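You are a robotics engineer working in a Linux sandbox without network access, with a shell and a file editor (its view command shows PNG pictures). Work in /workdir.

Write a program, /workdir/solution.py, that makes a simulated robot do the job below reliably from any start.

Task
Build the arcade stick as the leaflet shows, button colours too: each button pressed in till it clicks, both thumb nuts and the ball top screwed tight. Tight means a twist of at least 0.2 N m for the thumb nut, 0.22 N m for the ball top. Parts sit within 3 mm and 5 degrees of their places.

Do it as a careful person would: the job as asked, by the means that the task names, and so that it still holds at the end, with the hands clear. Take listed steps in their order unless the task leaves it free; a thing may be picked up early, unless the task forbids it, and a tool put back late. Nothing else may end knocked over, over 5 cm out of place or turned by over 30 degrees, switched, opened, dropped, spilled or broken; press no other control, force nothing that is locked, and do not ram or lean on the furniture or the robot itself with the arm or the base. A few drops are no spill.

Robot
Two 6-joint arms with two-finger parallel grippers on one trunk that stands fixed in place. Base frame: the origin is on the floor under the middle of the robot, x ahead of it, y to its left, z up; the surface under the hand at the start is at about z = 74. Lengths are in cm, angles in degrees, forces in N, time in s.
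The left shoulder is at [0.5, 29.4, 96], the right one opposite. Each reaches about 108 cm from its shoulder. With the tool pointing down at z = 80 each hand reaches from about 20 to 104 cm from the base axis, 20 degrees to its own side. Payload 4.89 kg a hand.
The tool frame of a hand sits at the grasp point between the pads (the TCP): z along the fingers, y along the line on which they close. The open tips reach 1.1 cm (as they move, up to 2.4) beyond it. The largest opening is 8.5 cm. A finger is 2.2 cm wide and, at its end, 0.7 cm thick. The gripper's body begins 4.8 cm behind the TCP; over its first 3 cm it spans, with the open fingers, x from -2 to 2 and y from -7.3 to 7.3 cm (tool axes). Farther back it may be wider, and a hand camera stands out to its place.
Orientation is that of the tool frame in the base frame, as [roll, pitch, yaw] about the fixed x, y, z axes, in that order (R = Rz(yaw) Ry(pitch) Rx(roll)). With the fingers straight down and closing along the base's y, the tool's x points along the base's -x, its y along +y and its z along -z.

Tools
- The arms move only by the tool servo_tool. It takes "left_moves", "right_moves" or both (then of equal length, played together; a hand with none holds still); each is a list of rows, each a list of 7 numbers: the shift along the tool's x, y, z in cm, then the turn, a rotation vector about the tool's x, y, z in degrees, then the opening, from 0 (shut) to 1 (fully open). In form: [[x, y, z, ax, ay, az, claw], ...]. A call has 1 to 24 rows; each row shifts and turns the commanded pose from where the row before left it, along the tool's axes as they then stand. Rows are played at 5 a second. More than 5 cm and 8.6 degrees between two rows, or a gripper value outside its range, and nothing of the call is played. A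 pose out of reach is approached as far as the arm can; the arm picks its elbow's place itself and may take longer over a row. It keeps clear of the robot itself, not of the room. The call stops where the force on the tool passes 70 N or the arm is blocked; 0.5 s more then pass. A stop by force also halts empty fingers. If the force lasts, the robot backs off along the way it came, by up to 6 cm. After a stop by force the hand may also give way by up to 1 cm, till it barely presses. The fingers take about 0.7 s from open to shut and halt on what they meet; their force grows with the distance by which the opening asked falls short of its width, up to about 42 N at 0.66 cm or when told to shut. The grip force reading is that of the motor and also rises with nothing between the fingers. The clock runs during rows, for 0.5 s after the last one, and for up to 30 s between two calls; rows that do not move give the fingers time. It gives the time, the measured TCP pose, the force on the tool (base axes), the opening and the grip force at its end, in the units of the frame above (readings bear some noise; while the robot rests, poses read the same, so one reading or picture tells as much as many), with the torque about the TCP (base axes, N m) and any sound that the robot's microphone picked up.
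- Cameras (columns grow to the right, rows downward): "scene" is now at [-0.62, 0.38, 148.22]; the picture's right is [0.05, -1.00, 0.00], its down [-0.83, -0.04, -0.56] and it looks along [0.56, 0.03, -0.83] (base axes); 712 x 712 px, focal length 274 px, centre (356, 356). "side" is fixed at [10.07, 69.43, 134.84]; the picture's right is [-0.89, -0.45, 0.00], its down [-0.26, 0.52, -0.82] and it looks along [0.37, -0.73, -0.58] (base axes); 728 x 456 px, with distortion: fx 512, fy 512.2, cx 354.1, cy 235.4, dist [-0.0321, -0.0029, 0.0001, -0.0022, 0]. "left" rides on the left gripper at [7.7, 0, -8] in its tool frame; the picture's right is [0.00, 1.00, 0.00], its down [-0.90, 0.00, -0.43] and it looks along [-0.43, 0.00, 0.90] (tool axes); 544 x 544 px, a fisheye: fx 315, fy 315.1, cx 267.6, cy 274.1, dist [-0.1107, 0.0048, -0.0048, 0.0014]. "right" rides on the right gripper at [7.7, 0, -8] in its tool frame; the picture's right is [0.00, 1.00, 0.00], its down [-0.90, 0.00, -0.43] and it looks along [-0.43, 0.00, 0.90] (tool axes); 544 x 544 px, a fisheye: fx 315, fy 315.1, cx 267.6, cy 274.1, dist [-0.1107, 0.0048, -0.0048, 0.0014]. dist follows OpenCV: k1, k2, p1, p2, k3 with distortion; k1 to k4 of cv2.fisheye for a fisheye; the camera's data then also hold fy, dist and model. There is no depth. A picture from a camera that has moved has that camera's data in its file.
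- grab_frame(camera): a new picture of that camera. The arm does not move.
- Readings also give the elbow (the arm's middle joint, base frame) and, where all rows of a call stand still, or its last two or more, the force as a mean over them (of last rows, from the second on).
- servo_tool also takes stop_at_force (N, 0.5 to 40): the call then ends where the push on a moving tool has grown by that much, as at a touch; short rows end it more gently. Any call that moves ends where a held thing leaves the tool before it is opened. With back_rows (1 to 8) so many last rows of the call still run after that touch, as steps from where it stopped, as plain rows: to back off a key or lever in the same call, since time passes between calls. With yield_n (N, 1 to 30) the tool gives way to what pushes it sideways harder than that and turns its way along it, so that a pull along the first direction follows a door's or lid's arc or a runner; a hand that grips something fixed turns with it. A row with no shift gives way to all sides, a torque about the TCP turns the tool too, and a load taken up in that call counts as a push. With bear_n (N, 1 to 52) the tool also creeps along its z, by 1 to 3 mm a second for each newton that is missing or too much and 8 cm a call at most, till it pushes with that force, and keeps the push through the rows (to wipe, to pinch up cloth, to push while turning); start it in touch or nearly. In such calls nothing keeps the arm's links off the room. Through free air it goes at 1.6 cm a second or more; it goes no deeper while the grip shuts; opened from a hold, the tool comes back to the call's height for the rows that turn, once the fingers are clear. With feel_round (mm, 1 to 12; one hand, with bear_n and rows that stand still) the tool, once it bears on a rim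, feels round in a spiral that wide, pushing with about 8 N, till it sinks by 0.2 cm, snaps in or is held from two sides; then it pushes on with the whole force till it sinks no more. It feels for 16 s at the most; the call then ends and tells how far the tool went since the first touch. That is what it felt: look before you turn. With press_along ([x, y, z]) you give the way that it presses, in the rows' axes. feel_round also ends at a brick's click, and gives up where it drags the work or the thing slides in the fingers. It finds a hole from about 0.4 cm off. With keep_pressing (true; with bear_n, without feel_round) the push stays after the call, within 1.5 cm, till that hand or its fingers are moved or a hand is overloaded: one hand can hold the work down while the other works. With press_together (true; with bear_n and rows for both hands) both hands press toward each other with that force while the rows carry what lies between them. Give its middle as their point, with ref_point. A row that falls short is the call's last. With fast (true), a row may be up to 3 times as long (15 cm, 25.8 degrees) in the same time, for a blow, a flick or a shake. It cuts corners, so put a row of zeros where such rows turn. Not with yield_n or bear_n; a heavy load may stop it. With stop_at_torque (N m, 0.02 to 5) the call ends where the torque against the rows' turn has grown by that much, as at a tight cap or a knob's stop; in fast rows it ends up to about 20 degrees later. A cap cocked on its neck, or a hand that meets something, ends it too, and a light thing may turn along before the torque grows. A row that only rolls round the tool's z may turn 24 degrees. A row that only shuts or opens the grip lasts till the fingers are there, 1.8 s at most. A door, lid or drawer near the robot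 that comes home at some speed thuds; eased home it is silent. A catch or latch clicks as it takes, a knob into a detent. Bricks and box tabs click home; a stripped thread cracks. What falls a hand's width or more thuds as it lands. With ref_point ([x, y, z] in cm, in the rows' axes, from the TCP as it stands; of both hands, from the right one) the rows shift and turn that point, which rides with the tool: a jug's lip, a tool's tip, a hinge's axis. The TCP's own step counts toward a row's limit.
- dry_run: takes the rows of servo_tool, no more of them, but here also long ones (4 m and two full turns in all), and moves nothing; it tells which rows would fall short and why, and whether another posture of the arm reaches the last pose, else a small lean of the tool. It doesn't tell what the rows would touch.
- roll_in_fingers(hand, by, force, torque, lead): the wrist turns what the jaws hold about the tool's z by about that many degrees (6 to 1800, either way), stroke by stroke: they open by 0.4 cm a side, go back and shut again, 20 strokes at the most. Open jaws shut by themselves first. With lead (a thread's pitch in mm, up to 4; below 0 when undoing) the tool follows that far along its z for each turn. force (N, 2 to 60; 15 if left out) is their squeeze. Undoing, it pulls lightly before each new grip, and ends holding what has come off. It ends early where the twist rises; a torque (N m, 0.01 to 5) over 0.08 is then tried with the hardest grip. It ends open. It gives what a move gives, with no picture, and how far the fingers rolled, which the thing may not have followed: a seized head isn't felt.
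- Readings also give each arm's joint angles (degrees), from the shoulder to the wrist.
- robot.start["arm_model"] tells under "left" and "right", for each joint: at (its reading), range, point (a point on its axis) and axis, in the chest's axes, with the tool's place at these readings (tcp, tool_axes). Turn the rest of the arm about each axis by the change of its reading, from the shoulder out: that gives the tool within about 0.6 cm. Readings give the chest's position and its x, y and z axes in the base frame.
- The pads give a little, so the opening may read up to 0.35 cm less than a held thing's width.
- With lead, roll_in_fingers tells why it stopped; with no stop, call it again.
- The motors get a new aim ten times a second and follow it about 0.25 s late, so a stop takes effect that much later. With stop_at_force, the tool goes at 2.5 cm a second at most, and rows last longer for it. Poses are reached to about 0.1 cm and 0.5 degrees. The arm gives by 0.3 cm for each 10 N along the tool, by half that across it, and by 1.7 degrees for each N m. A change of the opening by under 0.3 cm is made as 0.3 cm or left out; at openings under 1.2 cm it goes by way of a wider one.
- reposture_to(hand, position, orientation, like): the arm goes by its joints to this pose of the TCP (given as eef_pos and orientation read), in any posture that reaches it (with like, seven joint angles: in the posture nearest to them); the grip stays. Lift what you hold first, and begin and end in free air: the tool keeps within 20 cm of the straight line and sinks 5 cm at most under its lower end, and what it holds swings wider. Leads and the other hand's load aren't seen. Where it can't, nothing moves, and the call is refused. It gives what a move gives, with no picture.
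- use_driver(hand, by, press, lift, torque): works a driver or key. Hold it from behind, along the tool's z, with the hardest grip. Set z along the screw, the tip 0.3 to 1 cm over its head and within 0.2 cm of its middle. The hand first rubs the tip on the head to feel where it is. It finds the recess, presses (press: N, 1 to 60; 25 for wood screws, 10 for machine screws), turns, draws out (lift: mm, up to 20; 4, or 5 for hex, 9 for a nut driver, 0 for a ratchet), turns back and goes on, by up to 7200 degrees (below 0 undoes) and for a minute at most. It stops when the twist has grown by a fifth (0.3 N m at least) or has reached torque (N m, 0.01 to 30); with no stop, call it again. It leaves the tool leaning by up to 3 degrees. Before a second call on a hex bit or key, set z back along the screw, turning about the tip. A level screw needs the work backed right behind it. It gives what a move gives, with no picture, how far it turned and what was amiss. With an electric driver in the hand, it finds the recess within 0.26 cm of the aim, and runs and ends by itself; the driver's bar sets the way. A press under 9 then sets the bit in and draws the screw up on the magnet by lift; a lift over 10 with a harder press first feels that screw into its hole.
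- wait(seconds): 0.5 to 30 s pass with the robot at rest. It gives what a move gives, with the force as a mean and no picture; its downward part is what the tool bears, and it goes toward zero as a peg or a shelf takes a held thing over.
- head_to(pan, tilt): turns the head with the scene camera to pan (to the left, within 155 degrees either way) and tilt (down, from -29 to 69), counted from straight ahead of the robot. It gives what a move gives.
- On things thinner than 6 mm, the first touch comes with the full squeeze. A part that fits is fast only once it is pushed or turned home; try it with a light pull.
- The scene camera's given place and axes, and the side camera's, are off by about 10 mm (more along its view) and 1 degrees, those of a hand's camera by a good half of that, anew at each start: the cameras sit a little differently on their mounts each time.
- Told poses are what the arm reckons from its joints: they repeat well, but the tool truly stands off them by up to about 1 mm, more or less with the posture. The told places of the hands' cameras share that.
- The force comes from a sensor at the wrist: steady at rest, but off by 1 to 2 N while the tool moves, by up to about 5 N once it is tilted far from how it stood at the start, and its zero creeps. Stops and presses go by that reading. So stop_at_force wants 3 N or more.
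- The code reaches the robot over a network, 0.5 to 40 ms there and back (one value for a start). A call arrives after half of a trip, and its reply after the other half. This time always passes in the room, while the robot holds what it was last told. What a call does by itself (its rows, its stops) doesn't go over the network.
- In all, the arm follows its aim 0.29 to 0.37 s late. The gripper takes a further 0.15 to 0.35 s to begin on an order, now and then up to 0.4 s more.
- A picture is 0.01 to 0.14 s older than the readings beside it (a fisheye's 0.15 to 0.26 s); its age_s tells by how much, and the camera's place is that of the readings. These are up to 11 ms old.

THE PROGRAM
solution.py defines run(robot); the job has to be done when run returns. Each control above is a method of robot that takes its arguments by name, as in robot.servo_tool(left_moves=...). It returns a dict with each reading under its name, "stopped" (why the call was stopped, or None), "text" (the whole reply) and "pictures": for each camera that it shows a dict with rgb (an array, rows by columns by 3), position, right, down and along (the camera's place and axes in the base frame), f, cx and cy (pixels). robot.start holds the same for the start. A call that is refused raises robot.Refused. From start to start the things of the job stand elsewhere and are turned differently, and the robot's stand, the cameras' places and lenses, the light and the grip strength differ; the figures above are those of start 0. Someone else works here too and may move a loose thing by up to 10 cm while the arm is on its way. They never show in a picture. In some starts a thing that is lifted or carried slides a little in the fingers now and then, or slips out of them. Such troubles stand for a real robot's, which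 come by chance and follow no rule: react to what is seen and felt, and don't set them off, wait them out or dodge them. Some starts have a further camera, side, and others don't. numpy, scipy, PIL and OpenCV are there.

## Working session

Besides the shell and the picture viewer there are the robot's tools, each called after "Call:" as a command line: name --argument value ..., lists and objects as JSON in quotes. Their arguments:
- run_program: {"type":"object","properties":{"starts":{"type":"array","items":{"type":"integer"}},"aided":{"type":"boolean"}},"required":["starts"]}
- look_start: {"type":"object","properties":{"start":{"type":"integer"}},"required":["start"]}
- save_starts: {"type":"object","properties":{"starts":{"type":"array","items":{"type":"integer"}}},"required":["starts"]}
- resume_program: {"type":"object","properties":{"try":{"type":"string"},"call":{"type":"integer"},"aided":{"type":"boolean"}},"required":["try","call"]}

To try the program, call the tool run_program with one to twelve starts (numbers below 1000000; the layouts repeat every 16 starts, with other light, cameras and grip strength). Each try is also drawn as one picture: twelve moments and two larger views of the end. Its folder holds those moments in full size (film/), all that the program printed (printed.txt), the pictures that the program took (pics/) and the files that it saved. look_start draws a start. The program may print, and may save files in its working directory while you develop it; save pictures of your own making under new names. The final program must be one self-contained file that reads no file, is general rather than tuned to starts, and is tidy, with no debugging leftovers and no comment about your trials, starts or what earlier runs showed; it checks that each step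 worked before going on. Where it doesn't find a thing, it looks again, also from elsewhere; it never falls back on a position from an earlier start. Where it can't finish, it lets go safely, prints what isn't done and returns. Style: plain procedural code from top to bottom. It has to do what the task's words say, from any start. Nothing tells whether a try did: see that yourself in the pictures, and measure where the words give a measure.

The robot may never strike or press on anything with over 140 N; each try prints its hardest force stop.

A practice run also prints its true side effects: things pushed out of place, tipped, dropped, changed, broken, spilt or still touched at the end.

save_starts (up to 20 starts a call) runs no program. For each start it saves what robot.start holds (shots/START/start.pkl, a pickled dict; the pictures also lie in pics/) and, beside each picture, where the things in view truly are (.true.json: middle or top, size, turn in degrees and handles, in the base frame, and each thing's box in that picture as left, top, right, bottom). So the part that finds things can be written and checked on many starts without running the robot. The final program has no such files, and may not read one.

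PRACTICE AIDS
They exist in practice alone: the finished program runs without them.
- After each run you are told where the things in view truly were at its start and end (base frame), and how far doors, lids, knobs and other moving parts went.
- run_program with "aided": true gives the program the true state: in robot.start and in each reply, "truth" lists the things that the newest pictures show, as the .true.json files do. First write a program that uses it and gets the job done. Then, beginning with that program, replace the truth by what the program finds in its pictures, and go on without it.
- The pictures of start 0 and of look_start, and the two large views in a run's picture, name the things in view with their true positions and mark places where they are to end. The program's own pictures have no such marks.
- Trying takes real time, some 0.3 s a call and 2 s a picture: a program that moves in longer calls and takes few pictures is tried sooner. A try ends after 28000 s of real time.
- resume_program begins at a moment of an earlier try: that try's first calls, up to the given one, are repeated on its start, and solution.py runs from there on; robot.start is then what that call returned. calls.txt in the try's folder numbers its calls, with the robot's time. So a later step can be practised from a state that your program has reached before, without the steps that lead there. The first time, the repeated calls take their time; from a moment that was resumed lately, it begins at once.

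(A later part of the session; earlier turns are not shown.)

```bash
cd /workdir && cat src/70_steps.py src/90_run.py
```

```text
# ---------------------------------------------------------------- the steps of the leaflet

def note_fitted(bench, place, radius, top):
    bench.fitted.append(SimpleNamespace(place=place, radius=radius, top=top))


def get_bearings(arm, bench):
    """Finds the panel and the case, and calibrates the hand's camera on the panel."""
    places = [(52, 26), (52, 4), (52, -8), (68, 16), (38, 16)]
    bench.panel = calibrate(arm, find_in_view(arm, PANEL, places, HIGH, 0))
    arm.tray = bench.panel.pos[2] - PANEL_ON_RAILS
    case = find_in_view(arm, CASE, places[1:] + places[:1], HIGH, 0)
    case = find_in_view(arm, CASE, [case.pos], CRUISE + 7, heading(case.rot[:, 1]))
    bench.case = level_pose(case, arm.tray + CASE_HEIGHT)


def see_case(bench, view):
    """The case as this view shows it. The search is short, as the rim's inner edge looks like its outer one."""
    covered = [(LEVER_PLACE, 4)]                        # the lever unit hides its frame
    fit = fit_flat([view], CASE, bench.case, [0.08, 0.08, 0.03, 0, 0, 0.1], (3, 2, 2), covered)
    if fit.support < 0.3:
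        fit = find_flat([view], CASE, bench.case, 11, range(-30, 31, 3), covered)
        require(fit, "the case is not where it was")
        bench.case = level_pose(fit, bench.case.pos[2])
    return level_pose(fit, bench.case.pos[2])


def fit_held(view, edges_of, expected, pivot, turns, contrast):
    """The pose of a held part: as expected, slid down in the fingers or swung round the line between
    them, which lies pivot over its frame."""
    fits = [fit_edges([view], edges_of, at_height(expected, expected.pos[2] - slide), [0.05, 0.05, 0.2, *turns],
                      (6, 4, 3, 2, 2), contrast) for slide in (0.3, 0.6, 0.9, 1.2)]
    fits = [fit for fit in fits if expected.pos[2] - fit.pos[2] > 0.2]
    fits.append(fit_edges([view], edges_of, expected, [0.2, 0.2, 0.08, *turns], (9, 6, 4, 3, 2, 2), contrast))
    for angle in (-42, -28, -14, 14, 28, 42):
        turn = rotation(angle * view.tool.rot[:, 1])
        start = pose(expected.pos + pivot * (UP - turn[:, 2]), turn @ expected.rot)
        fits.append(fit_edges([view], edges_of, start, [0.2, 0.2, 0.1, 6, 6, turns[2]], (6, 4, 3, 2, 2), contrast))
    return max(fits, key=lambda fit: fit.support - 0.1 * (tilt_of(fit) > 5))


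def see_held_flat(arm, view):
    """Measures how the flat part sits in the fingers."""
    shape, expected = arm.held.shape, compose(view.tool, arm.held)
    if shape is PANEL:
        fit = find_flat([view], PANEL, expected, 1.5, range(-10, 11, 2))
    else:
        fit = fit_held(view, flat_edges(shape), expected, 0, [1.5, 1.5, 1], 8)
    require(fit and fit.support > 0.5 and tilt_of(fit) < 12, f"the {shape.name} has shifted in the fingers")
    grip = compose(inverse(view.tool), fit)
    arm.held.pos, arm.held.rot = grip.pos, grip.rot


def mount_in_case(arm, bench, shape):
    """Step 2: the lever unit into its frame, or the board onto its pins."""
    place, seat = (LEVER_PLACE, -0.88) if shape is LEVER else (BOARD_PLACE, -3.33)
    fetch_flat(arm, bench, shape, (place[0] - 1.5, -16))
    case = bench.case
    turn = heading(case.rot.T @ tool_rotation(facing(bench)) @ arm.held.rot[:, 0])

    def seated(lift):
        return compose(case, pose([*place, seat + lift], spin(90 * round(turn / 90) if shape is LEVER else 0)))

    carry(arm, bench, held_over(arm, seated(2.2)))
    for lift in (2.2, 1.4):
        view = look(arm)
        case = see_case(bench, view)
        see_held_flat(arm, view)
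        move(arm, held_over(arm, seated(lift - 0.2)))
    insert(arm, seated(-0.3).pos[2], seated(0.25).pos[2], 8, 2.5)
    press(arm, 10)
    release(arm, arm.held.width + 1.0)
    move(arm, at_height(arm.aim, arm.tray + CRUISE + 0.5), gap=FULL_GAP)
    view = look(arm)
    case = see_case(bench, view)
    fit = fit_flat([view], shape, seated(0), [0.3, 0.3, 0.2, 2, 2, 2])
    require(fit.support > 0.6 and np.abs(fit.pos - seated(0).pos).max() < 0.3, f"the {shape.name} is not seated")
    if shape is LEVER:
        note_fitted(bench, LEVER_PLACE, 0.7, 3.7)


def mount_panel(arm, bench):
    """Step 3. The fingers go into two of its holes and pinch what lies between them."""
    grips = [pose([2, y, 1.15], tool_rotation(turn)) for y in (0.7, -3.2) for turn in (100.4, -79.6)]
    case, panel = bench.case, find_fallen(arm, bench, PANEL)

    def seated(lift):
        return at_height(case, case.pos[2] + PANEL_THICKNESS + lift)

    def drawback(grip):
        tools = [compose(frame, grip) for frame in (panel or bench.panel, case)]
        turn = max(abs(yaw_and_lean(arm, tool)[0] - natural_yaw(arm, tool.pos)) for tool in tools)
        return room(bench.snags, tools[0], 7.0) < 0, abs(grip.pos[1]), turn

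    def require_down(frame):
        off = frame.pos[2] - seated(0).pos[2]
        require(abs(off) < 0.25 and tilt_of(frame) < 1.2, "the top panel is not down on the case")

    grip = min(grips, key=drawback)
    if not panel or level_distance(panel.pos, case.pos) > 20:
        travel(arm, compose(seated(6), grip), arm.tray + CRUISE, gap=FULL_GAP)
        case = see_case(bench, look(arm))
    if not panel:
        tool = compose(bench.panel, grip)
        places = [tool.pos] + [point_of(bench.case, x, y) for x, y in LEFT_PLACES]
        panel = bench.panel = find_in_view(arm, PANEL, places, CRUISE, heading(-tool.rot[:, 0]))
    grasp(arm, bench, PANEL, panel, grip_option(compose(panel, grip), 4.85), 7.0, 2.2)
    arm.held.home = held_over(arm, bench.panel)
    move(arm, at_height(arm.aim, arm.aim.pos[2] + 3), step=1.5)
    see_held_flat(arm, look(arm))
    carry(arm, bench, held_over(arm, seated(5)))
    for lift in (2.4, 1.9):
        see_held_flat(arm, look(arm))
        move(arm, held_over(arm, seated(lift)), step=1.5)
    insert(arm, seated(-0.3).pos[2], seated(0.25).pos[2], 8, 2)
    press(arm, 8)
    see_held_flat(arm, look(arm))
    panel = compose(tool_pose(arm), arm.held)
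    require_down(panel)
    note_let_go(arm)
    set_gap(arm, 7.0)
    move(arm, compose(panel, grip))                     # each finger to the middle of its hole
    release(arm, 7.0)
    move(arm, arm.aim, gap=FULL_GAP)
    panel = fit_flat([look(arm)], PANEL, panel, [0.6, 0.6, 0.6, 2, 2, 3])
    require(panel.support > PANEL.least, "the top panel has come up with the fingers")
    require_down(panel)
    bench.panel, bench.closed = level_pose(panel, panel.pos[2]), True


def take_over(arm, bench):
    """The second arm calibrates its camera on the closed case and surveys the loose parts."""
    travel(arm, pose(bench.panel.pos + 14 * UP, tool_rotation(facing(bench))), arm.tray + HIGH, gap=FULL_GAP)
    panel = calibrate(arm, bench.panel)
    require(tilt_of(panel) < 1.2, "the top panel is not level")
    arm.tray = panel.pos[2] - PANEL_THICKNESS - CASE_HEIGHT
    set_panel(bench, panel)
    survey(arm, bench, SURVEYS[0])


def set_panel(bench, fit):
    bench.panel = level_pose(fit, fit.pos[2])
    bench.case = level_pose(fit, fit.pos[2] - PANEL_THICKNESS)


def see_panel(arm, bench, views):
    covered = [(thing.place, thing.radius + 0.1) for thing in bench.fitted]
    start = level_pose(bench.panel, arm.tray + CASE_HEIGHT + PANEL_THICKNESS)
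    fit = fit_flat(views, PANEL, start, [0.3, 0.3, 0.08, 0.2, 0.2, 1], covered=covered)
    if fit.support < 0.5:
        fit = find_flat(views, PANEL, start, 11, range(-30, 31, 3), covered)
    require(fit, "the case is not where it was")
    set_panel(bench, fit)


def see_on_panel(arm, bench, shape, place, height):
    """Looks at an upright part that should have its middle this high over a place of the panel."""
    views = look_closely(arm, bench, point_of(bench.panel, *place))
    see_panel(arm, bench, views)
    fit = fit_edges(views, round_edges(shape), pose(point_of(bench.panel, *place, height), np.eye(3)),
                    [0.2, 0.2, 0.02 if shape is SHAFT else 0.2, 0, 0, 0], (5, 4, 3, 2, 2), 6)
    fit.pos = seen_from(bench.panel, fit.pos)
    return fit


def line_up(arm, bench, place, height):
    """Brings the held round part exactly over a place of the panel, its middle at this height.
    One picture shows both, so the errors of the arm and of the camera cancel."""
    held, rot = arm.held, tool_rotation(facing(bench), arm.held.pitch)
    carry(arm, bench, pose(point_of(bench.panel, *place, height + 0.8) - rot @ held.pos, rot))
    view = look(arm)
    see_panel(arm, bench, [view])
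    expected = pose(compose(view.tool, held).pos, np.eye(3))
    fit = fit_held(view, round_edges(held.shape), expected, held.shape.waist, [4, 4, 0], 5)
    if fit.support > 0.42:
        held.pos = seen_from(view.tool, fit.pos)
        if tilt_of(fit) > (6 if fit.support > 0.5 else 12) and held.shape is not BALL:
            held.rot = view.tool.rot.T @ fit.rot
            set_home_upright(arm, bench)
            require(False, f"the {held.shape.name} sits askew in the fingers")
    move(arm, pose(point_of(bench.panel, *place, height) - arm.aim.rot @ held.pos, arm.aim.rot))


def grip_again(arm, shape, height):
    """Shuts the fingers where the part was left, as for a middle this high; turning makes them creep up it.
    Returns whether it is between them."""
    width = 2 * shape.radius
    tool = pose([*arm.hint[:2], height + tip_reach(width) - shape.depth], tool_rotation(yaw_and_lean(arm, arm.aim)[0]))
    move(arm, at_height(tool, max(tool.pos[2], arm.aim.pos[2])), gap=width + 1.4)
    if feel_down(arm, tool.pos[2], 5, 0.4) < tool.pos[2] + 0.35 and abs(set_gap(arm, 0) - width) < 0.4:
        return True
    release(arm, width + 1.4)
    return False


def screw_on(arm, bench, shape, colour, place, caught, home, torque):
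    """Sets a threaded part on its stud and turns it tight. caught and home are the heights of its
    middle over the panel when it sits on the stud's tip and when it is screwed down."""
    level = bench.panel.pos[2]
    left_on_stud = arm.hint is not None and level_distance(arm.hint, point_of(bench.panel, *place)) < 0.6
    if not (left_on_stud and grip_again(arm, shape, level + home)):
        fetch_round(arm, bench, shape, colour)
        line_up(arm, bench, place, caught + 0.9)
        insert(arm, level + caught - 0.4, level + caught + 0.2, 6, 2)
        press(arm, 6)
        note_let_go(arm)
    for _ in range(5):
        arm.reply = arm.robot.roll_in_fingers(hand=arm.side, by=1800, force=15, torque=torque, lead=1.0)
        arm.aim = tool_pose(arm)
        arm.claw = reading(arm, "finger_gap") / FULL_GAP
        if "stopped:" in arm.reply["text"]:
            break
        require(grip_again(arm, shape, level + home), f"the {shape.name} has left its stud")
    tight = "torque asked for" in arm.reply["text"]
    release(arm, 2 * shape.radius + 1.2)
    require(tight, f"the {shape.name} did not get tight")
    move(arm, pose(arm.aim.pos, tool_rotation(facing(bench))))
    top = point_of(bench.panel, *place, home + shape.profile[-1, 0])
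    off = touch_height(arm, top, 1.0) - top[2]
    move(arm, at_height(arm.aim, arm.aim.pos[2] + 3))
    require(abs(off) < 0.25, f"the {shape.name} is not screwed home")
    note_fitted(bench, place, shape.radius, home + shape.profile[-1, 0])


def mount_nut(arm, bench, stud):
    """Step 4."""
    screw_on(arm, bench, NUT, "yellow", stud, caught=1.3, home=0.7, torque=0.28)


def press_button(arm, bench, place, forces=(14, 28, 40)):
    """Presses on the button in this hole till it clicks. Returns whether there is one, down on the panel."""
    top = point_of(bench.panel, *place, BUTTON_TOP)
    above = pose(top + (tip_reach(0) + 3.2) * UP, tool_rotation(facing(bench)))
    travel(arm, above, above.pos[2])
    off = touch_height(arm, top, 3.0) - top[2]
    for force in forces if -0.3 < off < 1.0 else ():
        off = press(arm, force) - tip_reach(0) - top[2]
        if "snap" in arm.reply["text"] or "click" in arm.reply["text"]:
            break
    move(arm, at_height(arm.aim, above.pos[2]))
    return abs(off) < 0.2


def press_all_buttons(arm, bench):
    """Makes sure that the work on its neighbours has loosened no button."""
    for button in bench.fitted:
        if any(button.place == place for _, place in BUTTONS):
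            require(press_button(arm, bench, button.place, [28]), "a button has come out")
    arm.popped = False


def mount_button(arm, bench, colour, place):
    """Steps 5 to 7: starts the button in its hole, lets it drop and presses it till it clicks."""
    shape = BIG_BUTTON if HOLE_RADIUS[colour] > 1.3 else SMALL_BUTTON
    left_on_panel = arm.hint is not None and over_case(bench, arm.hint)
    if not (left_on_panel and press_button(arm, bench, place)):
        fetch_round(arm, bench, shape, colour)
        line_up(arm, bench, place, shape.half + 0.9)
        insert(arm, bench.panel.pos[2] + shape.half - 0.6, bench.panel.pos[2] + shape.half - 0.4, 3, 3, touch=8)
        note_let_go(arm)
        set_gap(arm, 2 * shape.radius + 0.8)
        require(press_button(arm, bench, place), "the button did not click in")
    if arm.popped:
        press_all_buttons(arm, bench)
    note_fitted(bench, place, shape.radius, BUTTON_TOP)


def mount_sleeve(arm, bench):
    """Step 8."""
    shaft = see_on_panel(arm, bench, SHAFT, bench.shaft, 1.85)
    if shaft.support > SHAFT.least:
        bench.shaft = shaft.pos[:2]
    fetch_round(arm, bench, SLEEVE, "black")
    line_up(arm, bench, bench.shaft, 5.7)
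    level = bench.panel.pos[2]
    insert(arm, level + 1.1, level + 3.0, 6, 2)
    release(arm, 2.6)
    sleeve = see_on_panel(arm, bench, SLEEVE, bench.shaft, 1.1)
    require(sleeve.support > 0.35 and abs(sleeve.pos[2] - 1.1) < 0.3, "the sleeve is not down on the shaft")


def mount_washer(arm, bench):
    """Step 9."""
    sleeve = see_on_panel(arm, bench, SLEEVE, bench.shaft, 1.1)
    place = sleeve.pos[:2] if sleeve.support > 0.35 else bench.shaft
    fetch_round(arm, bench, WASHER, "black")
    line_up(arm, bench, place, 4.3)
    level = bench.panel.pos[2]
    insert(arm, level + 0.65, level + 1.8, 4, 1.5)
    release(arm, 4.9)
    washer = see_on_panel(arm, bench, WASHER, place, 0.1)
    require(washer.support > 0.45 and washer.pos[2] < 0.35, "the washer is not down on the panel")
    note_fitted(bench, LEVER_PLACE, WASHER.radius, 0.2)


def mount_ball(arm, bench):
    """Step 10."""
    screw_on(arm, bench, BALL, "red", bench.shaft, caught=5.0, home=4.3, torque=0.3)


def park(arm, bench):
    place = point_of(bench.case, -46 if arm.side == "left" else 30, -8, HIGH - CASE_HEIGHT)
    travel(arm, pose(place, tool_rotation(facing(bench))), place[2], gap=FULL_GAP)


def recover(arm, bench):
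    """Puts back what the hand holds, as a last resort right below, and lifts the open hand."""
    for attempt in range(4):
        try:
            if arm.held and attempt < 2:
                put_down(arm, bench)
                return
            if arm.held:
                feel_down(arm, arm.tray + 1.5, 4, 0.4)
            if arm.held or arm.aim.pos[2] < arm.tray + CRUISE - 0.5:
                release(arm, min(FULL_GAP, max(arm.claw * FULL_GAP, reading(arm, "finger_gap") + 0.7)))
            return
        except (RuntimeError, ValueError, arm.robot.Refused) as trouble:
            print(f"While clearing the hand: {trouble}")


def run(robot):
    left, right, bench = new_arm(robot, "left"), new_arm(robot, "right"), new_bench()
    steps = [("find the case and the top panel", left, get_bearings, ()),
             ("lever unit", left, mount_in_case, (LEVER,)),
             ("encoder board", left, mount_in_case, (BOARD,)),
             ("top panel", left, mount_panel, ()),
             ("clear the way", left, park, ()),
             ("find the small parts", right, take_over, ())]
    steps += [("thumb nut", right, mount_nut, (stud,)) for stud in STUDS]
    steps += [(f"{colour} button", right, mount_button, (colour, place)) for colour, place in BUTTONS]
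    steps += [("check the buttons", right, press_all_buttons, ()),
              ("shaft sleeve", right, mount_sleeve, ()),
              ("dust washer", right, mount_washer, ()),
              ("ball top", right, mount_ball, ()),
              ("clear the way", right, park, ())]
    for number, (name, arm, step, details) in enumerate(steps):
        arm.hint = None
        for _ in range(6):
            try:
                step(arm, bench, *details)
                break
            except (RuntimeError, ValueError, robot.Refused) as trouble:
                print(f"{name}: {trouble}")
                recover(arm, bench)
        else:
            print("Not done:", ", ".join(later[0] for later in steps[number:]))
            return
    print("The arcade stick is built.")
```

```bash
cd /workdir && cat src/35_flat.py src/40_blobs.py src/45_round.py
```

```text
# ---------------------------------------------------------------- flat parts
# A flat part is searched for by the edges at one level of its outline. Its frame lies on its
# upper face, height over what it rests on. Where a wall faces the camera, the edge shows as a
# double line and is left out, unless the part is thin. A fit needs a support of least.

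def flat_part(name, outlines, height, least, level=0.0, thin=False):
    outline = np.vstack(outlines)
    return SimpleNamespace(name=name, outline=outline, height=height, least=least, level=level, thin=thin,
                           size=np.abs(outline[:, :2]).max(0))


PANEL = flat_part("top panel", height=PANEL_ON_RAILS, least=0.7, outlines=[
    rectangle(0, 0, 0, *CASE_HALF, 1, 0.5),
    circle(*LEVER_PLACE, 0, 1.2, 1, True),
    *[circle(*stud, 0, 0.35, 1, True) for stud in STUDS],
    *[circle(*place, 0, HOLE_RADIUS[colour], 1, True) for colour, place in BUTTONS]])
CASE = flat_part("case", height=CASE_HEIGHT, least=0.6, outlines=[
    rectangle(0, 0, 0, 12.48, 7.99, -1, 0.5),                                       # rim
    rectangle(*LEVER_PLACE, -3.05, 2.8, 2.8, 1),                                    # the lever unit's frame
    *[circle(*stud, 0, 0.69, 1) for stud in STUDS],
    *[circle(BOARD_PLACE[0] + x, 0, -3.4, 0.48, 1) for x in (-3.4, 3.4)]])          # the board's pins
LEVER = flat_part("lever unit", height=3.1, least=0.8, thin=True, outlines=[rectangle(0, 0, 0, 2.625, 2.625, 0, 0.2)])
BOARD = flat_part("encoder board", height=0.16, least=0.77, level=0.8, outlines=[
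    np.array([row for row in rectangle(0, 0, 0, 4.0, 1.8, 0, 0.2) if abs(row[0]) > 2.9]),
    *[circle(x, 0, 0, 0.28, 0, True) for x in (-3.4, 3.4)],
    rectangle(-0.7, 0, 0.1, 0.5, 0.5, 0, 0.1),                                      # chip
    rectangle(1.85, 1.11, 1.0, 0.65, 0.69, 0, 0.15),                                # socket
    rectangle(0, -1.44, 0.8, 2.73, 0.36, 1, 0.2),                                   # long header
    rectangle(-1.15, 1.44, 0.8, 1.57, 0.36, 1, 0.2)])                               # short header


def flat_edges(shape, covered=()):
    """A function that gives the part's visible edges for a view and a pose. covered lists the
    (place, radius) of what stands on it."""
    outline = shape.outline
    for place, radius in covered:
        outline = outline[level_distance(outline[:, :2], place) > radius]

    def edges_of(view, frame):
        walled = (unit(seen_from(frame, view.pos) - outline[:, :3]) * outline[:, 3:6]).sum(1) > 0.05
        return outline if shape.thin else outline[~walled]

    return edges_of


def fit_flat(views, shape, start, spread, reaches=(6, 4, 3, 2, 2), covered=()):
    return fit_edges(views, flat_edges(shape, covered), start, spread, reaches)


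def best_supported(fits):
    return max(filter(None, fits), key=lambda fit: fit.support, default=None)


def find_flat(views, shape, near, reach, turns=range(0, 360, 4), covered=(), barred=None):
    """The pose of the part in about the plane of the pose near and within reach of it, or None."""
    edges, lift = shape.outline[np.abs(shape.outline[:, 2] - shape.level) < 0.25], pose(shape.level * UP, np.eye(3))
    guesses = match_outline(views[0], edges, compose(near, lift), reach, turns, 0.12 + shape.size[0] / 100, barred)
    spread = [0.6, 0.6, 0.03, 0.1, 0.1, 3] if shape is CASE else [0.6, 0.6, 0.6, 2, 2, 3]
    fits = [fit_flat(views, shape, compose(guess, inverse(lift)), spread, (8, 6, 4, 3, 2, 2), covered)
            for guess in guesses]
    return best_supported(fit for fit in fits if fit.support > shape.least and fit.count > 70)


def calibrate(arm, panel):
    """Learns how the camera sits on the hand, from views of the panel and a touch on it.
    Returns the panel's pose."""
    yaw = natural_yaw(arm, panel.pos) / 2
    stations = [pose(panel.pos + 9.5 * UP, tool_rotation(yaw + turn)) for turn in (-70, 0, 70)]
    slanting = [viewpoint(panel.pos, 20, yaw + turn, 27) for turn in (50, 80, 110, 140)]
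    stations += [station for station in slanting if reaches(arm, station)][:1] + [viewpoint(panel.pos, 21, yaw, -15)]
    points, sights = PANEL.outline[::4, :3], []
    for station in stations:
        move(arm, station, gap=FULL_GAP)
        view = look(arm)
        fit = best_supported(find_flat([view], PANEL, level_pose(panel, panel.pos[2] + lift), 3.5, range(-6, 7, 2))
                             for lift in np.linspace(-2.4, 2.4, 7))
        if fit:
            sights.append((view, project(view, points @ fit.rot.T + fit.pos)))
    require(len(sights) >= 4, "the top panel is not where it was seen")

    def misses(x, touched):
        placed = nudged(panel, x[6:])
        return np.concatenate([(project(mounted(view, x[:6]), points @ placed.rot.T + placed.pos) - pixels)
                               [in_picture(view, pixels)].ravel() for view, pixels in sights]
                              + [x[:6], np.full(50, 0 if touched is None else 20 * (placed.pos[2] - touched))])

    result = least_squares(misses, np.r_[arm.mount, np.zeros(6)], loss="soft_l1", args=(None,))
    spot = point_of(nudged(panel, result.x[6:]), *PANEL_WEB)
    move(arm, pose(spot + 8 * UP, tool_rotation(yaw)), gap=0)
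    touched = touch_height(arm, spot, 1.8)
    move(arm, at_height(arm.aim, spot[2] + 9.5))
    result = least_squares(misses, result.x, loss="soft_l1", args=(touched,))
    require(abs(touched - spot[2]) < 1.1 and np.median(np.abs(result.fun)) < 1, "the views of the panel disagree")
    arm.mount = result.x[:6]
    return nudged(panel, result.x[6:])


# ---------------------------------------------------------------- patches of colour

def tints(rgb):
    """For each colour, how strongly each pixel shows it, and from what strength on that counts."""
    r, g, b = np.moveaxis(np.log(rgb.astype(np.float32) + 8), -1, 0)
    return {"red": (np.maximum(r - np.maximum(g, b), 0.1), 0.35),
            "yellow": (np.maximum(np.minimum(r, g) - b, 0.1), 0.2),
            "green": (np.maximum(g - np.maximum(r, b), 0.0), 0.12),
            "blue": (np.maximum(b - g, 0.0), 0.15),
            "white": (np.minimum(np.minimum(r, g), b), 0.14),
            "grey": (np.minimum(r - b, -0.1), 0.3),
            "black": (-np.maximum(np.maximum(r, g), b), 0.55)}


def standing_out(strength, length):
    """What is left of the strength when all that runs on for this many cells is taken off."""
    ground = []
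    for angle in range(0, 180, 15):
        line = np.zeros((2 * (length // 2) + 1,) * 2, np.uint8)
        end = np.round(spin(angle)[:2, 0] * (length // 2)).astype(int)
        cv2.line(line, tuple((length // 2 - end).tolist()), tuple((length // 2 + end).tolist()), 1)
        ground.append(cv2.morphologyEx(strength, cv2.MORPH_OPEN, line))
    return strength - np.max(ground, 0)


def find_blobs(view, centre, half, cell=0.15):
    grid = level_grid(centre, half, cell)
    pixels = project(view, grid)
    image = cv2.GaussianBlur(sample(view.rgb, pixels), (0, 0), 0.9)
    coarse = grid[::4, ::4]
    hidden = behind_hand(view, coarse.reshape(-1, 3)).reshape(coarse.shape[:2])
    hidden = cv2.dilate(cv2.resize(hidden.astype(np.uint8), grid.shape[1::-1]), np.ones((7, 7)))
    seen = in_picture(view, pixels) & (hidden == 0)
    blobs = []
    for colour, (strength, least) in tints(image).items():
        strength = standing_out(strength, int(8 / cell))
        mask = cv2.morphologyEx(((strength > least) & seen).astype(np.uint8), cv2.MORPH_CLOSE, np.ones((3, 3)))
        cv2.drawContours(mask, cv2.findContours(mask, cv2.RETR_EXTERNAL, cv2.CHAIN_APPROX_SIMPLE)[0], -1, 1, -1)
        depth = cv2.distanceTransform(np.pad(mask, 1), cv2.DIST_L2, 5)[1:-1, 1:-1] * cell
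        depth = cv2.GaussianBlur(depth, (0, 0), 0.7) + 0.06
        while depth.max() > (0.45 if colour == "black" else 0.8):
            _, radius, _, (column, row) = cv2.minMaxLoc(depth)
            cv2.circle(depth, (column, row), int((radius + 1.0) / cell), 0, -1)
            blobs.append(SimpleNamespace(colour=colour, pos=grid[row, column], radius=radius))
    return blobs


# ---------------------------------------------------------------- round parts
# A round part's frame lies in its middle, with z along its axis. Its profile lists (z, radius)
# from the bottom up; its rings are circles that show on it within its silhouette.
# A fit needs a support of least. depth is how far below its middle the finger tips go, stand the
# height of the stand that it comes on, and tilts are the poses that it is searched in.

def round_part(name, profile, rings, least, depth=0.0, stand=0.0, tilts=(0, 20, 40, 62, 83, 140, 180)):
    profile = np.array([(profile[0][0], 0), *profile, (profile[-1][0], 0)])
    radius = profile[:, 1].max()
    return SimpleNamespace(name=name, profile=profile, rings=rings, least=least, depth=depth, stand=stand, tilts=tilts,
                           radius=radius, half=-profile[0, 0], waist=profile[profile[:, 1] > radius - 0.03, 0].mean())


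BIG_BUTTON = round_part("button", [(-1.4, 1.33), (-1.18, 1.46), (0.68, 1.46), (0.68, 1.7), (0.78, 1.68), (0.95, 1.4),
                                   (0.95, 1.25), (1.27, 1.24), (1.42, 0.8)], [(1.27, 1.24)], 0.42, -0.1)
SMALL_BUTTON = round_part("small button", [(-1.3, 0.97), (-1.08, 1.15), (0.5, 1.15), (0.5, 1.38), (0.7, 1.36),
                                           (0.7, 0.96), (1.1, 0.94), (1.28, 0.68)], [(1.1, 0.94)], 0.3, -0.05)
NUT = round_part("thumb nut", [(-0.7, 0.8), (-0.3, 0.8), (-0.3, 1.28), (0.48, 1.28), (0.66, 1.19)],
                 [(0.66, 1.19), (0.66, 0.33), (-0.7, 0.33), (-0.7, 0.8), (-0.3, 1.28)], 0.58, 0.25)
SLEEVE = round_part("sleeve", [(-1.6, 0.65), (1.6, 0.65)], [(1.6, 0.5), (-1.6, 0.5)], 0.56, -0.3, tilts=(0, 75, 90))
WASHER = round_part("washer", [(-0.1, 1.9), (0.1, 1.9)], [(0.1, 0.71)], 0.6, 0.45, stand=1.0, tilts=(0, 20))
BALL = round_part("ball top", [(1.75 * np.sin(a), 1.75 * np.cos(a)) for a in np.linspace(-1.3, 1.5, 15)], [], 0.85, 0.8,
                  stand=0.3, tilts=(0,))
SHAFT = round_part("shaft", [(-1.85, 0.45), (0.8, 0.45), (0.8, 0.3), (1.85, 0.3)], [], 0.3)
SHAPES_IN = {"red": [BIG_BUTTON, BALL], "yellow": [BIG_BUTTON, NUT], "green": [BIG_BUTTON], "blue": [BIG_BUTTON],
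             "white": [SMALL_BUTTON, NUT], "black": [SMALL_BUTTON, SLEEVE, WASHER]}


def round_edges(shape, floor=0.0):
    """A function that gives the part's visible edges above the floor for a view and a pose."""
    heights, radii = shape.profile.T
    corners = [circle(0, 0, z, r, 0) for z, r in shape.profile[1:-1]]
    rings = [circle(0, 0, z, r, 0) for z, r in shape.rings]
    slopes = np.diff(shape.profile, axis=0)

    def edges_of(view, frame):
        eye, rows = (view.pos - frame.pos) @ frame.rot, list(rings)
        for i, edges in enumerate(corners):
            sight = eye - edges[:, :3]
            below, above = (dz * (sight * edges[:, 3:6]).sum(1) > dr * sight[:, 2] for dz, dr in slopes[i:i + 2])
            if tuple(shape.profile[i + 1]) not in shape.rings:
                rows.append(edges[below != above])
        for (z, r), (dz, dr) in zip(shape.profile, slopes):
            if dr == 0 and np.hypot(*eye[:2]) > 2 * r:
                for side in (1, -1):
                    outward = spin(heading(eye) + side * np.degrees(np.arccos(r / np.hypot(*eye[:2]))))[:, 0]
                    count = int(dz * np.hypot(*unit(eye)[:2]) / 0.2)
                    levels = np.linspace(z, z + dz, count + 2)[1:-1]
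                    rows += [[*(r * outward + level * UP), *outward, *UP, 0] for level in levels]
        rows = np.vstack(rows)
        sight = rows[:, None, :3] + unit(eye - rows[:, None, :3]) * np.geomspace(0.08, 4, 28)[:, None]
        inside = np.interp(sight[..., 2], heights, radii, 0, 0) - np.hypot(sight[..., 0], sight[..., 1])
        return rows[(inside < 0.02).all(1) & (rows[:, :3] @ frame.rot[2] + frame.pos[2] > floor)]

    return edges_of


def resting_height(shape, axis):
    """How high the part's middle is over its lowest point when its axis points this way."""
    return (shape.profile @ [-axis[2], np.hypot(*axis[:2])]).max()


def lowest_point(shape, frame):
    return frame.pos[2] - resting_height(shape, frame.rot[:, 2])


def fit_round(views, shape, near, ground, lifts, least_tilt):
    """The pose in which this part best explains the pictures, or None. It is near that place, its lowest
    point one of the lifts over the ground. It counts as upright unless a tilt over least_tilt is clearly better."""
    sunk = max(lifts) < 0
    edges_of, fields = round_edges(shape, ground if sunk else 0), [edge_field(view.rgb) for view in views]
    shifts = np.vstack([level_grid([0, 0, lift - lifts[0]], 1.3, 0.13).reshape(-1, 3) for lift in set(lifts)])
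    guesses = []
    for tilt in shape.tilts:
        for azimuth in np.linspace(0, 360, 1 + int(20 * np.sin(np.radians(tilt))), endpoint=False):
            rot = spin(azimuth) @ rotation([0, tilt, 0])
            frame, score = pose([near[0], near[1], ground + lifts[0] + resting_height(shape, rot[:, 2])], rot), 0
            for view, field in zip(views, fields):
                pixels, normals, seen = projected_edges(view, edges_of(view, frame), frame)
                moved = project(view, frame.pos + shifts) - project(view, frame.pos)
                at = np.clip(np.round(pixels[seen] + moved[:, None]).astype(int), 0, len(field) - 1)
                along = field[at[..., 1], at[..., 0]] @ (normals[seen] @ [1, -1j]) ** 2
                score = score + along.real - 0.2 * seen.sum()
            guesses.append((score.max(), pose(frame.pos + shifts[score.argmax()], rot)))
    upright = fit_edges(views, edges_of, guesses[0][1], [0.3, 0.3, 0.3, 0, 0, 0], (5, 4, 3, 3, 2, 2), 6)
    tilted = [fit_edges(views, edges_of, guess, [0.3, 0.3, 0.3, 10, 10, 10], (4, 3, 3, 2, 2), 6)
              for _, guess in sorted(guesses, key=lambda g: -g[0])[:4]]
    fits = [fit for fit in tilted if tilt_of(fit) > least_tilt and fit.support > max(shape.least, 0.55)]
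    fits += [upright] if upright.support > shape.least + 0.15 * sunk else []
    fits = [fit for fit in fits if fit.count > 40 and lowest_point(shape, fit) > ground + min(lifts) - 0.5]
    for fit in fits:
        fit.shape, fit.score = shape, fit.count * (2 - 1 / fit.support)
    return max(fits, key=lambda fit: fit.score + 45 * (fit is upright), default=None)


def colour_of(views, fit):
    """The colour that most of the part shows."""
    inner, outer = [], []
    for view in views:
        facing = rotation(swing(UP, view.pos - fit.pos))
        radius = 0.4 if fit.shape is SLEEVE else 0.8 * fit.shape.radius
        for found, radii in ((inner, np.linspace(0.5, 1, 4) * radius), (outer, [2.4, 2.8])):
            points = np.vstack([circle(0, 0, 0, r, 0)[:, :3] for r in radii]) @ facing.T + fit.pos
            found.append(sample(view.rgb, project(view, points)[None])[0])
    inner, outer = np.vstack(inner), np.vstack(outer)
    shares = {colour: np.mean(strength > 0.12 + 2 * least) for colour, (strength, least) in tints(inner).items()
              if colour in ("red", "yellow", "green", "blue")}
    if max(shares.values()) > 0.3:
        return max(shares, key=shares.get)
    return "white" if np.median(inner.max(1)) > 0.8 * np.median(outer.max(1)) else "black"


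def recognise(views, near, ground, colour, on_panel):
    """Which of the parts that come in this colour rests near that place, and how, or None."""
    fits = []
    for shape in SHAPES_IN[colour]:
        levels = [(0.0,) if on_panel else (0.0, -0.3, -TRAY_THICKNESS, shape.stand)]
        if on_panel and colour != "black" and shape is not NUT:     # an empty hole looks like a sunken black part
            levels += [(-1.0, -0.7, -1.3), (-1.8, -1.5, -2.1)]
        least_tilt = 55 if shape is SMALL_BUTTON and colour == "black" else 9
        fits += [fit_round(views, shape, near, ground, lifts, least_tilt) for lifts in levels]
    part = max(filter(None, fits), key=lambda fit: fit.score, default=None)
    if part:
        part.colour = colour_of(views, part)
        if part.shape is NUT and part.colour == "white":        # brass that glares
            part.colour = "yellow"
    return part


def hole_in_ball(view, ball):
    """The direction in which the ball's threaded hole faces, if the picture shows it: a spot darker
    than the ball's smooth shading, which holds all round it."""
    flat = level_grid([0, 0, 0], 1, 0.04).reshape(-1, 3)
    flat = flat[np.linalg.norm(flat, axis=1) < 0.9]
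    flat[:, 2] = np.sqrt(1 - (flat ** 2).sum(1))
    directions = flat @ rotation(swing(UP, view.pos - ball.pos)).T
    red = np.log(sample(view.rgb[..., 0], project(view, ball.pos + 1.72 * directions)[None])[0] + 10.0)
    shading = np.column_stack([flat[:, 0] ** i * flat[:, 1] ** j for i in range(5) for j in range(5 - i)])
    weight = np.ones(len(red))
    for _ in range(5):
        dark = shading @ np.linalg.lstsq(shading * weight[:, None], red * weight, rcond=None)[0] - red
        weight = 1 / np.hypot(1, dark / 0.05)
    apart = np.degrees(np.arccos(np.clip(flat @ flat.T, -1, 1)))
    spot, ring = apart < 8, (apart > 16) & (apart < 26)
    score = spot @ dark / spot.sum(1) - 2 * ring @ np.minimum(np.abs(dark), 0.3) / ring.sum(1)
    return directions[score.argmax()] if score.max() > 0.21 else None
```

```bash
cd /workdir && cat src/dev_hooks.py mk.sh lg.sh; for s in 164 170 176; do echo == $s; grep -v "dry" runs/032_start$s/log.txt | grep -nE "^[a-zA-Z]|: the |: no |: a " | grep -v TRUTH | head -30 | cut -c1-160; done
```

```text
# ================================================================ development hooks
import json as _json, sys as _sys, time as _time, pickle as _pickle
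cv2.setNumThreads(1)
_STD=('eef_pos','orientation','contact_force','torque','finger_gap','finger_force','joint angles','elbow','chest','head pan','joints allow','mean force')
_LOG=[]; _N={'call':0,'pic':0,'t':0,'truth':{}, 't0':_time.time()}
def dlog(*a):
    if not _LOG: _LOG.append(open('log.txt','a'))
    _print(*a,file=_LOG[0],flush=True)
def fp(p):
    if p is None: return 'None'
    s='%s rv%s'%(np.round(p.pos,2).tolist(),np.round(rotation_vector(p.rot),1).tolist())
    if hasattr(p,'support'): s+=' sup %.2f n%d'%(p.support,p.count)
    return s
def _stack():
    f=_sys._getframe(2);n=[]
    while f and f.f_code.co_name!='run':
        if f.f_code.co_name not in('play','<listcomp>','<genexpr>','wrapped','inner'): n.append(f.f_code.co_name)
        f=f.f_back
    return '<'.join(n[:3])
class _Proxy:
    def __init__(s,robot): s._r=robot; s.start=robot.start; s.Refused=robot.Refused; _truth(robot.start)
    def __getattr__(s,name):
        fn=getattr(s._r,name)
        def wrapped(**k):
            _N['call']+=1
            try: r=fn(**k)
            except Exception as e:
                dlog('#%d'%_N['call'],name,'RAISED',repr(e)[:300]); raise
            _N['last']=r
            if name=='dry_run': ('short' in r['text'] or _N['call']<4) and dlog('#%d'%_N['call'],'dry',_stack(),r['text'][:130].replace('\n',' | ')); return r
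            if name!='grab_frame':
                h=k.get('hand') or ('left' if 'left_moves' in k else 'right')
                extra=[l for l in r['text'].split('\n') if l.strip() and not l.startswith('t:') and not any(x in l.split(':')[0] for x in _STD)]
                ex=' | '.join(extra).replace('the force on the tool changed by as much as was asked; the commanded pose now lies on the row\'s line, as far along as the tool got','TOUCH')
                o={a:b for a,b in k.items() if not a.endswith('_moves') and a!='hand'}
                _N['t']=r['t']
                dlog('#%d %.0f/%.0f %s %s'%(_N['call'],r['t'],_time.time()-_N['t0'],h[0].upper(),_stack()),o or '',r[h+'_eef_pos'],r[h+'_orientation'],'F',r[h+'_contact_force'],'Tz',r[h+'_torque'][2],'g',r[h+'_finger_gap'],r[h+'_finger_force'],ex)
            _truth(r)
            return r
        return wrapped
def _truth(r):
    new=[]
    for t in r.get('truth') or []:
        key=(t['name'],tuple(t['centre']),t['yaw'],t['tilt'])
        if key not in _N['truth']: _N['truth'][key]=1; new.append('%s %s y%.0f t%.0f'%(t['name'].replace(' arcade button',''),t['centre'],t['yaw'],t['tilt']))
    if new: dlog('      TRUTH','; '.join(new))
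_look=look
def look(arm):
    v=_look(arm); _N['pic']+=1; v.id=_N['pic']
    d=dict(vars(v)); d['rgb']=None; d['mount']=arm.mount; d['side']=arm.side; d['tray']=arm.tray; d['truth']=_N['last'].get('truth'); d['where']=_stack()
    d={k:(vars(x) if isinstance(x,SimpleNamespace) else x) for k,x in d.items()}
    _pickle.dump(d,open('views.pk','ab'))
    dlog('#%d'%_N['call'],'    pic',v.id,d['where'])
    return v
def _logged(name,fmt,skip=()):
    fn=globals()[name]
    def inner(*a,**k):
        caller=_sys._getframe(1).f_code.co_name
        t=_time.process_time(); r=fn(*a,**k)
        if caller not in skip: dlog('        =',name,'<'+caller,fmt(r,a),'%.1fs'%(_time.process_time()-t))
        return r
    globals()[name]=inner
_logged('recognise',lambda r,a:'want %s near %s: '%(a[3],np.round(a[1][:2],1))+('None' if r is None else '%s %s %s tilt %.0f'%(r.colour,r.shape.name,fp(r),tilt_of(r))))
_logged('find_flat',lambda r,a:a[1].name+' '+fp(r),('<listcomp>','find_fallen'))
_logged('find_fallen',lambda r,a:a[2].name+' '+fp(r))
_logged('fit_flat',lambda r,a:a[1].name+' '+fp(r)+' d%s'%np.round(r.pos-a[2].pos,2).tolist(),('<listcomp>','find_flat'))
_logged('fit_edges',lambda r,a:fp(r)+' d%s'%np.round(r.pos-a[2].pos,2).tolist(),('<listcomp>','fit_flat','fit_round','fit_held'))
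_logged('fit_held',lambda r,a:fp(r)+' d%s'%np.round(r.pos-a[2].pos,2).tolist())
_logged('calibrate',lambda r,a:fp(r)+' mount %s'%np.round(a[0].mount,2).tolist())
_logged('choose_grip',lambda r,a:fp(r[0])+' gap %.1f room %.2f cost %.1f'%(r[1],room(obstacles(a[0],a[1]),*r),r[0].cost))
_logged('find_leaflet',lambda r,a:seen_from(a[1].case,r[[0,-1]]).round(1).tolist())
_logged('find_hole',lambda r,a:r)
_logged('work_spot',lambda r,a:r)
_logged('touch_height',lambda r,a:'%.2f off %.2f'%(r,r-a[1][2]))
_logged('insert',lambda r,a:'%.2f goal %.2f enough %.2f'%(r,a[1],a[2]))
def _snapped(name):
    fn=globals()[name]
    def inner(arm,bench,*a):
        _pickle.dump(dict(call=_N['call'],step=name,bench=bench,arm={k:v for k,v in vars(arm).items() if k not in('robot','reply')}),open('states.pk','ab'))
        dlog('#%d'%_N['call'],'STEP',name,[getattr(x,'name',x) for x in a[:3]])
        return fn(arm,bench,*a)
    globals()[name]=inner
for _n in('mount_in_case','mount_panel','take_over','mount_nut','mount_ball','mount_button','mount_sleeve','mount_washer'): _snapped(_n)
_print=print
def print(*a):
    dlog('!!!!',*a); _print('[#%d]'%_N['call'],*a)
_run=run
def run(robot):
    try: _run(_Proxy(robot))
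    except Exception as e:
        import traceback; dlog(traceback.format_exc()); print('CRASH',repr(e)[:200])
    print('cpu %.0f s, real %.0f s'%(_time.process_time(),_time.time()-_N['t0']))
#!/bin/sh
# usage: mk.sh [extra.py]  -> lib.py (no hooks) and solution.py (with hooks)
cat src/[1-8]*.py > lib.py
if [ -n "$1" ]; then cat lib.py $1 src/dev_hooks.py > solution.py; else cat src/[1-9]*.py src/dev_hooks.py > solution.py; fi
python3 -m py_compile solution.py
#!/bin/sh
# lg.sh RUN START FROM TO [width]: log between two call numbers, compacted
awk -v a=$3 -v b=$4 '/^#/{n=substr($1,2)+0} n>=a&&n<=b' runs/$1_start$2/log.txt | grep -v "${NO:-TRUTH}" | sed -e 's/  */ /g' -e 's/, /,/g' -e "s/{'stop_at_force': \([0-9]*\)}/s\1/" -e 's/stopped in row \([0-9]*\) ([a-z]* hand): TOUCH/TOUCH\1/' -e 's/ Tz -\?0\.0[0-1]\? / /' -e 's/ 0\.[0-9]s$//' -e 's/\[-\?1\(80\.0\|79\.[5-9]\),-\?0\.[0-5],\(-\?[0-9]*\)\.[0-9]\]/y\2/' -e 's/F \[-\?[01]\.[0-9],-\?[01]\.[0-9],-\?[01]\.[0-9]\] //' -e 's/^\(#[0-9]*\) \([0-9]*\)\/[0-9]* /\1 \2 /' | cut -c1-${5:-260}
== 164
128:!!!! encoder board: the case is not where it was
301:!!!! thumb nut: the thumb nut slipped out of the fingers
399:#251 519/820 R screw_on<mount_nut {'by': 1800, 'force': 15, 'torque': 0.28, 'lead': 1.0} [49.69, 15.74, 82.37] [179.9, -0.1, -149.2] F [0.5, 0.2, -0.8] Tz 0
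445:!!!! thumb nut: the thumb nut slipped out of the fingers
463:#300 762/1257 R screw_on<mount_nut {'by': 1800, 'force': 15, 'torque': 0.28, 'lead': 1.0} [62.26, -5.84, 82.36] [179.9, 0.1, -163.3] F [0.7, 0.3, -0.4] Tz 0
487:!!!! white button: the small button slipped out of the fingers
511:!!!! white button: the small button slipped out of the fingers
668:!!!! blue button: the button slipped out of the fingers
727:!!!! red button: the button slipped out of the fingers
748:!!!! red button: a finger met something beside the button
767:!!!! red button: a finger met something beside the button
786:!!!! red button: a finger met something beside the button
871:!!!! blue button: the button slipped out of the fingers
993:!!!! green button: the button slipped out of the fingers
1149:!!!! shaft sleeve: the sleeve slipped out of the fingers
1272:#951 1952/2953 R screw_on<mount_ball {'by': 1800, 'force': 15, 'torque': 0.3, 'lead': 1.0} [55.49, 12.46, 85.44] [179.5, 0.3, 167.3] F [0.5, -1.1, -0.5] Tz
== 170
265:!!!! thumb nut: the fingers did not shut on the thumb nut
282:#180 213/289 R set_gap<grasp<stand_up  [21.99, -4.84, 77.75] [170.4, 8.4, 149.1] F [-0.6, 0.8, 0.6] Tz -0.04 g 0.0 19.8 stopped in row 1 (right hand): the h
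284:!!!! thumb nut: the fingers did not shut on the thumb nut
340:#235 435/681 R screw_on<mount_nut {'by': 1800, 'force': 15, 'torque': 0.28, 'lead': 1.0} [39.67, 20.83, 82.41] [-179.9, 0.2, 170.3] F [-0.2, 0.2, -1.0] Tz -
366:!!!! thumb nut: the thumb nut slipped out of the fingers
389:!!!! thumb nut: a finger met something beside the thumb nut
401:!!!! thumb nut: a finger met something beside the thumb nut
414:!!!! thumb nut: a finger met something beside the thumb nut
431:!!!! white button: the small button slipped out of the fingers
460:!!!! white button: the small button slipped out of the fingers
730:!!!! green button: the button slipped out of the fingers
759:!!!! blue button: the button slipped out of the fingers
799:!!!! blue button: the button slipped out of the fingers
844:!!!! blue button: the button slipped out of the fingers
1133:!!!! shaft sleeve: the sleeve slipped out of the fingers
1196:!!!! dust washer: the washer slipped out of the fingers
1215:!!!! dust washer: the fingers did not shut on the washer
1236:!!!! dust washer: the fingers did not shut on the washer
1256:!!!! dust washer: the fingers did not shut on the washer
1284:!!!! ball top: the ball top slipped out of the fingers
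1395:!!!! ball top: the ball top would not stand up
1434:!!!! ball top: the ball top did not go in
1480:!!!! ball top: the ball top did not go in
== 176
265:!!!! thumb nut: the thumb nut slipped out of the fingers
330:#203 302/445 R screw_on<mount_nut {'by': 1800, 'force': 15, 'torque': 0.28, 'lead': 1.0} [49.26, 15.99, 83.07] [179.5, -1.2, -110.9] F [-0.6, -0.8, 0.3] Tz 
335:!!!! thumb nut: the thumb nut did not get tight
377:!!!! thumb nut: the thumb nut slipped out of the fingers
395:#251 548/929 R screw_on<mount_nut {'by': 1800, 'force': 15, 'torque': 0.28, 'lead': 1.0} [49.69, 15.84, 82.55] [-180.0, 0.2, 170.5] F [1.3, 0.5, 0.4] Tz -0.
493:#333 847/1434 R screw_on<mount_nut {'by': 1800, 'force': 15, 'torque': 0.28, 'lead': 1.0} [62.27, -5.79, 82.64] [-179.9, -0.2, -172.7] F [1.3, -0.1, -0.8] T
543:!!!! black button: the small button slipped out of the fingers
563:!!!! black button: the fingers did not shut on the small button
583:!!!! black button: the fingers did not shut on the small button
603:!!!! black button: the fingers did not shut on the small button
621:!!!! white button: the small button slipped out of the fingers
754:!!!! white button: no white small button was found
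855:!!!! white button: no white small button was found
966:!!!! white button: no white small button was found
984:!!!! blue button: the button slipped out of the fingers
1009:!!!! red button: the fingers did not shut on the button
1048:!!!! red button: the button did not click in
1105:!!!! red button: the button did not click in
1147:!!!! red button: the button slipped out of the fingers
1166:!!!! yellow button: the button slipped out of the fingers
1196:!!!! yellow button: the button slipped out of the fingers
1273:!!!! yellow button: the button did not go in
1309:!!!! yellow button: the button did not go in
1548:!!!! yellow button: no yellow button was found
1657:!!!! yellow button: no yellow button was found
1761:!!!! yellow button: no yellow button was found
1870:!!!! yellow button: no yellow button was found
1973:!!!! shaft sleeve: the sleeve slipped out of the fingers
2153:!!!! shaft sleeve: no black sleeve was found
2272:!!!! dust washer: the washer slipped out of the fingers
```

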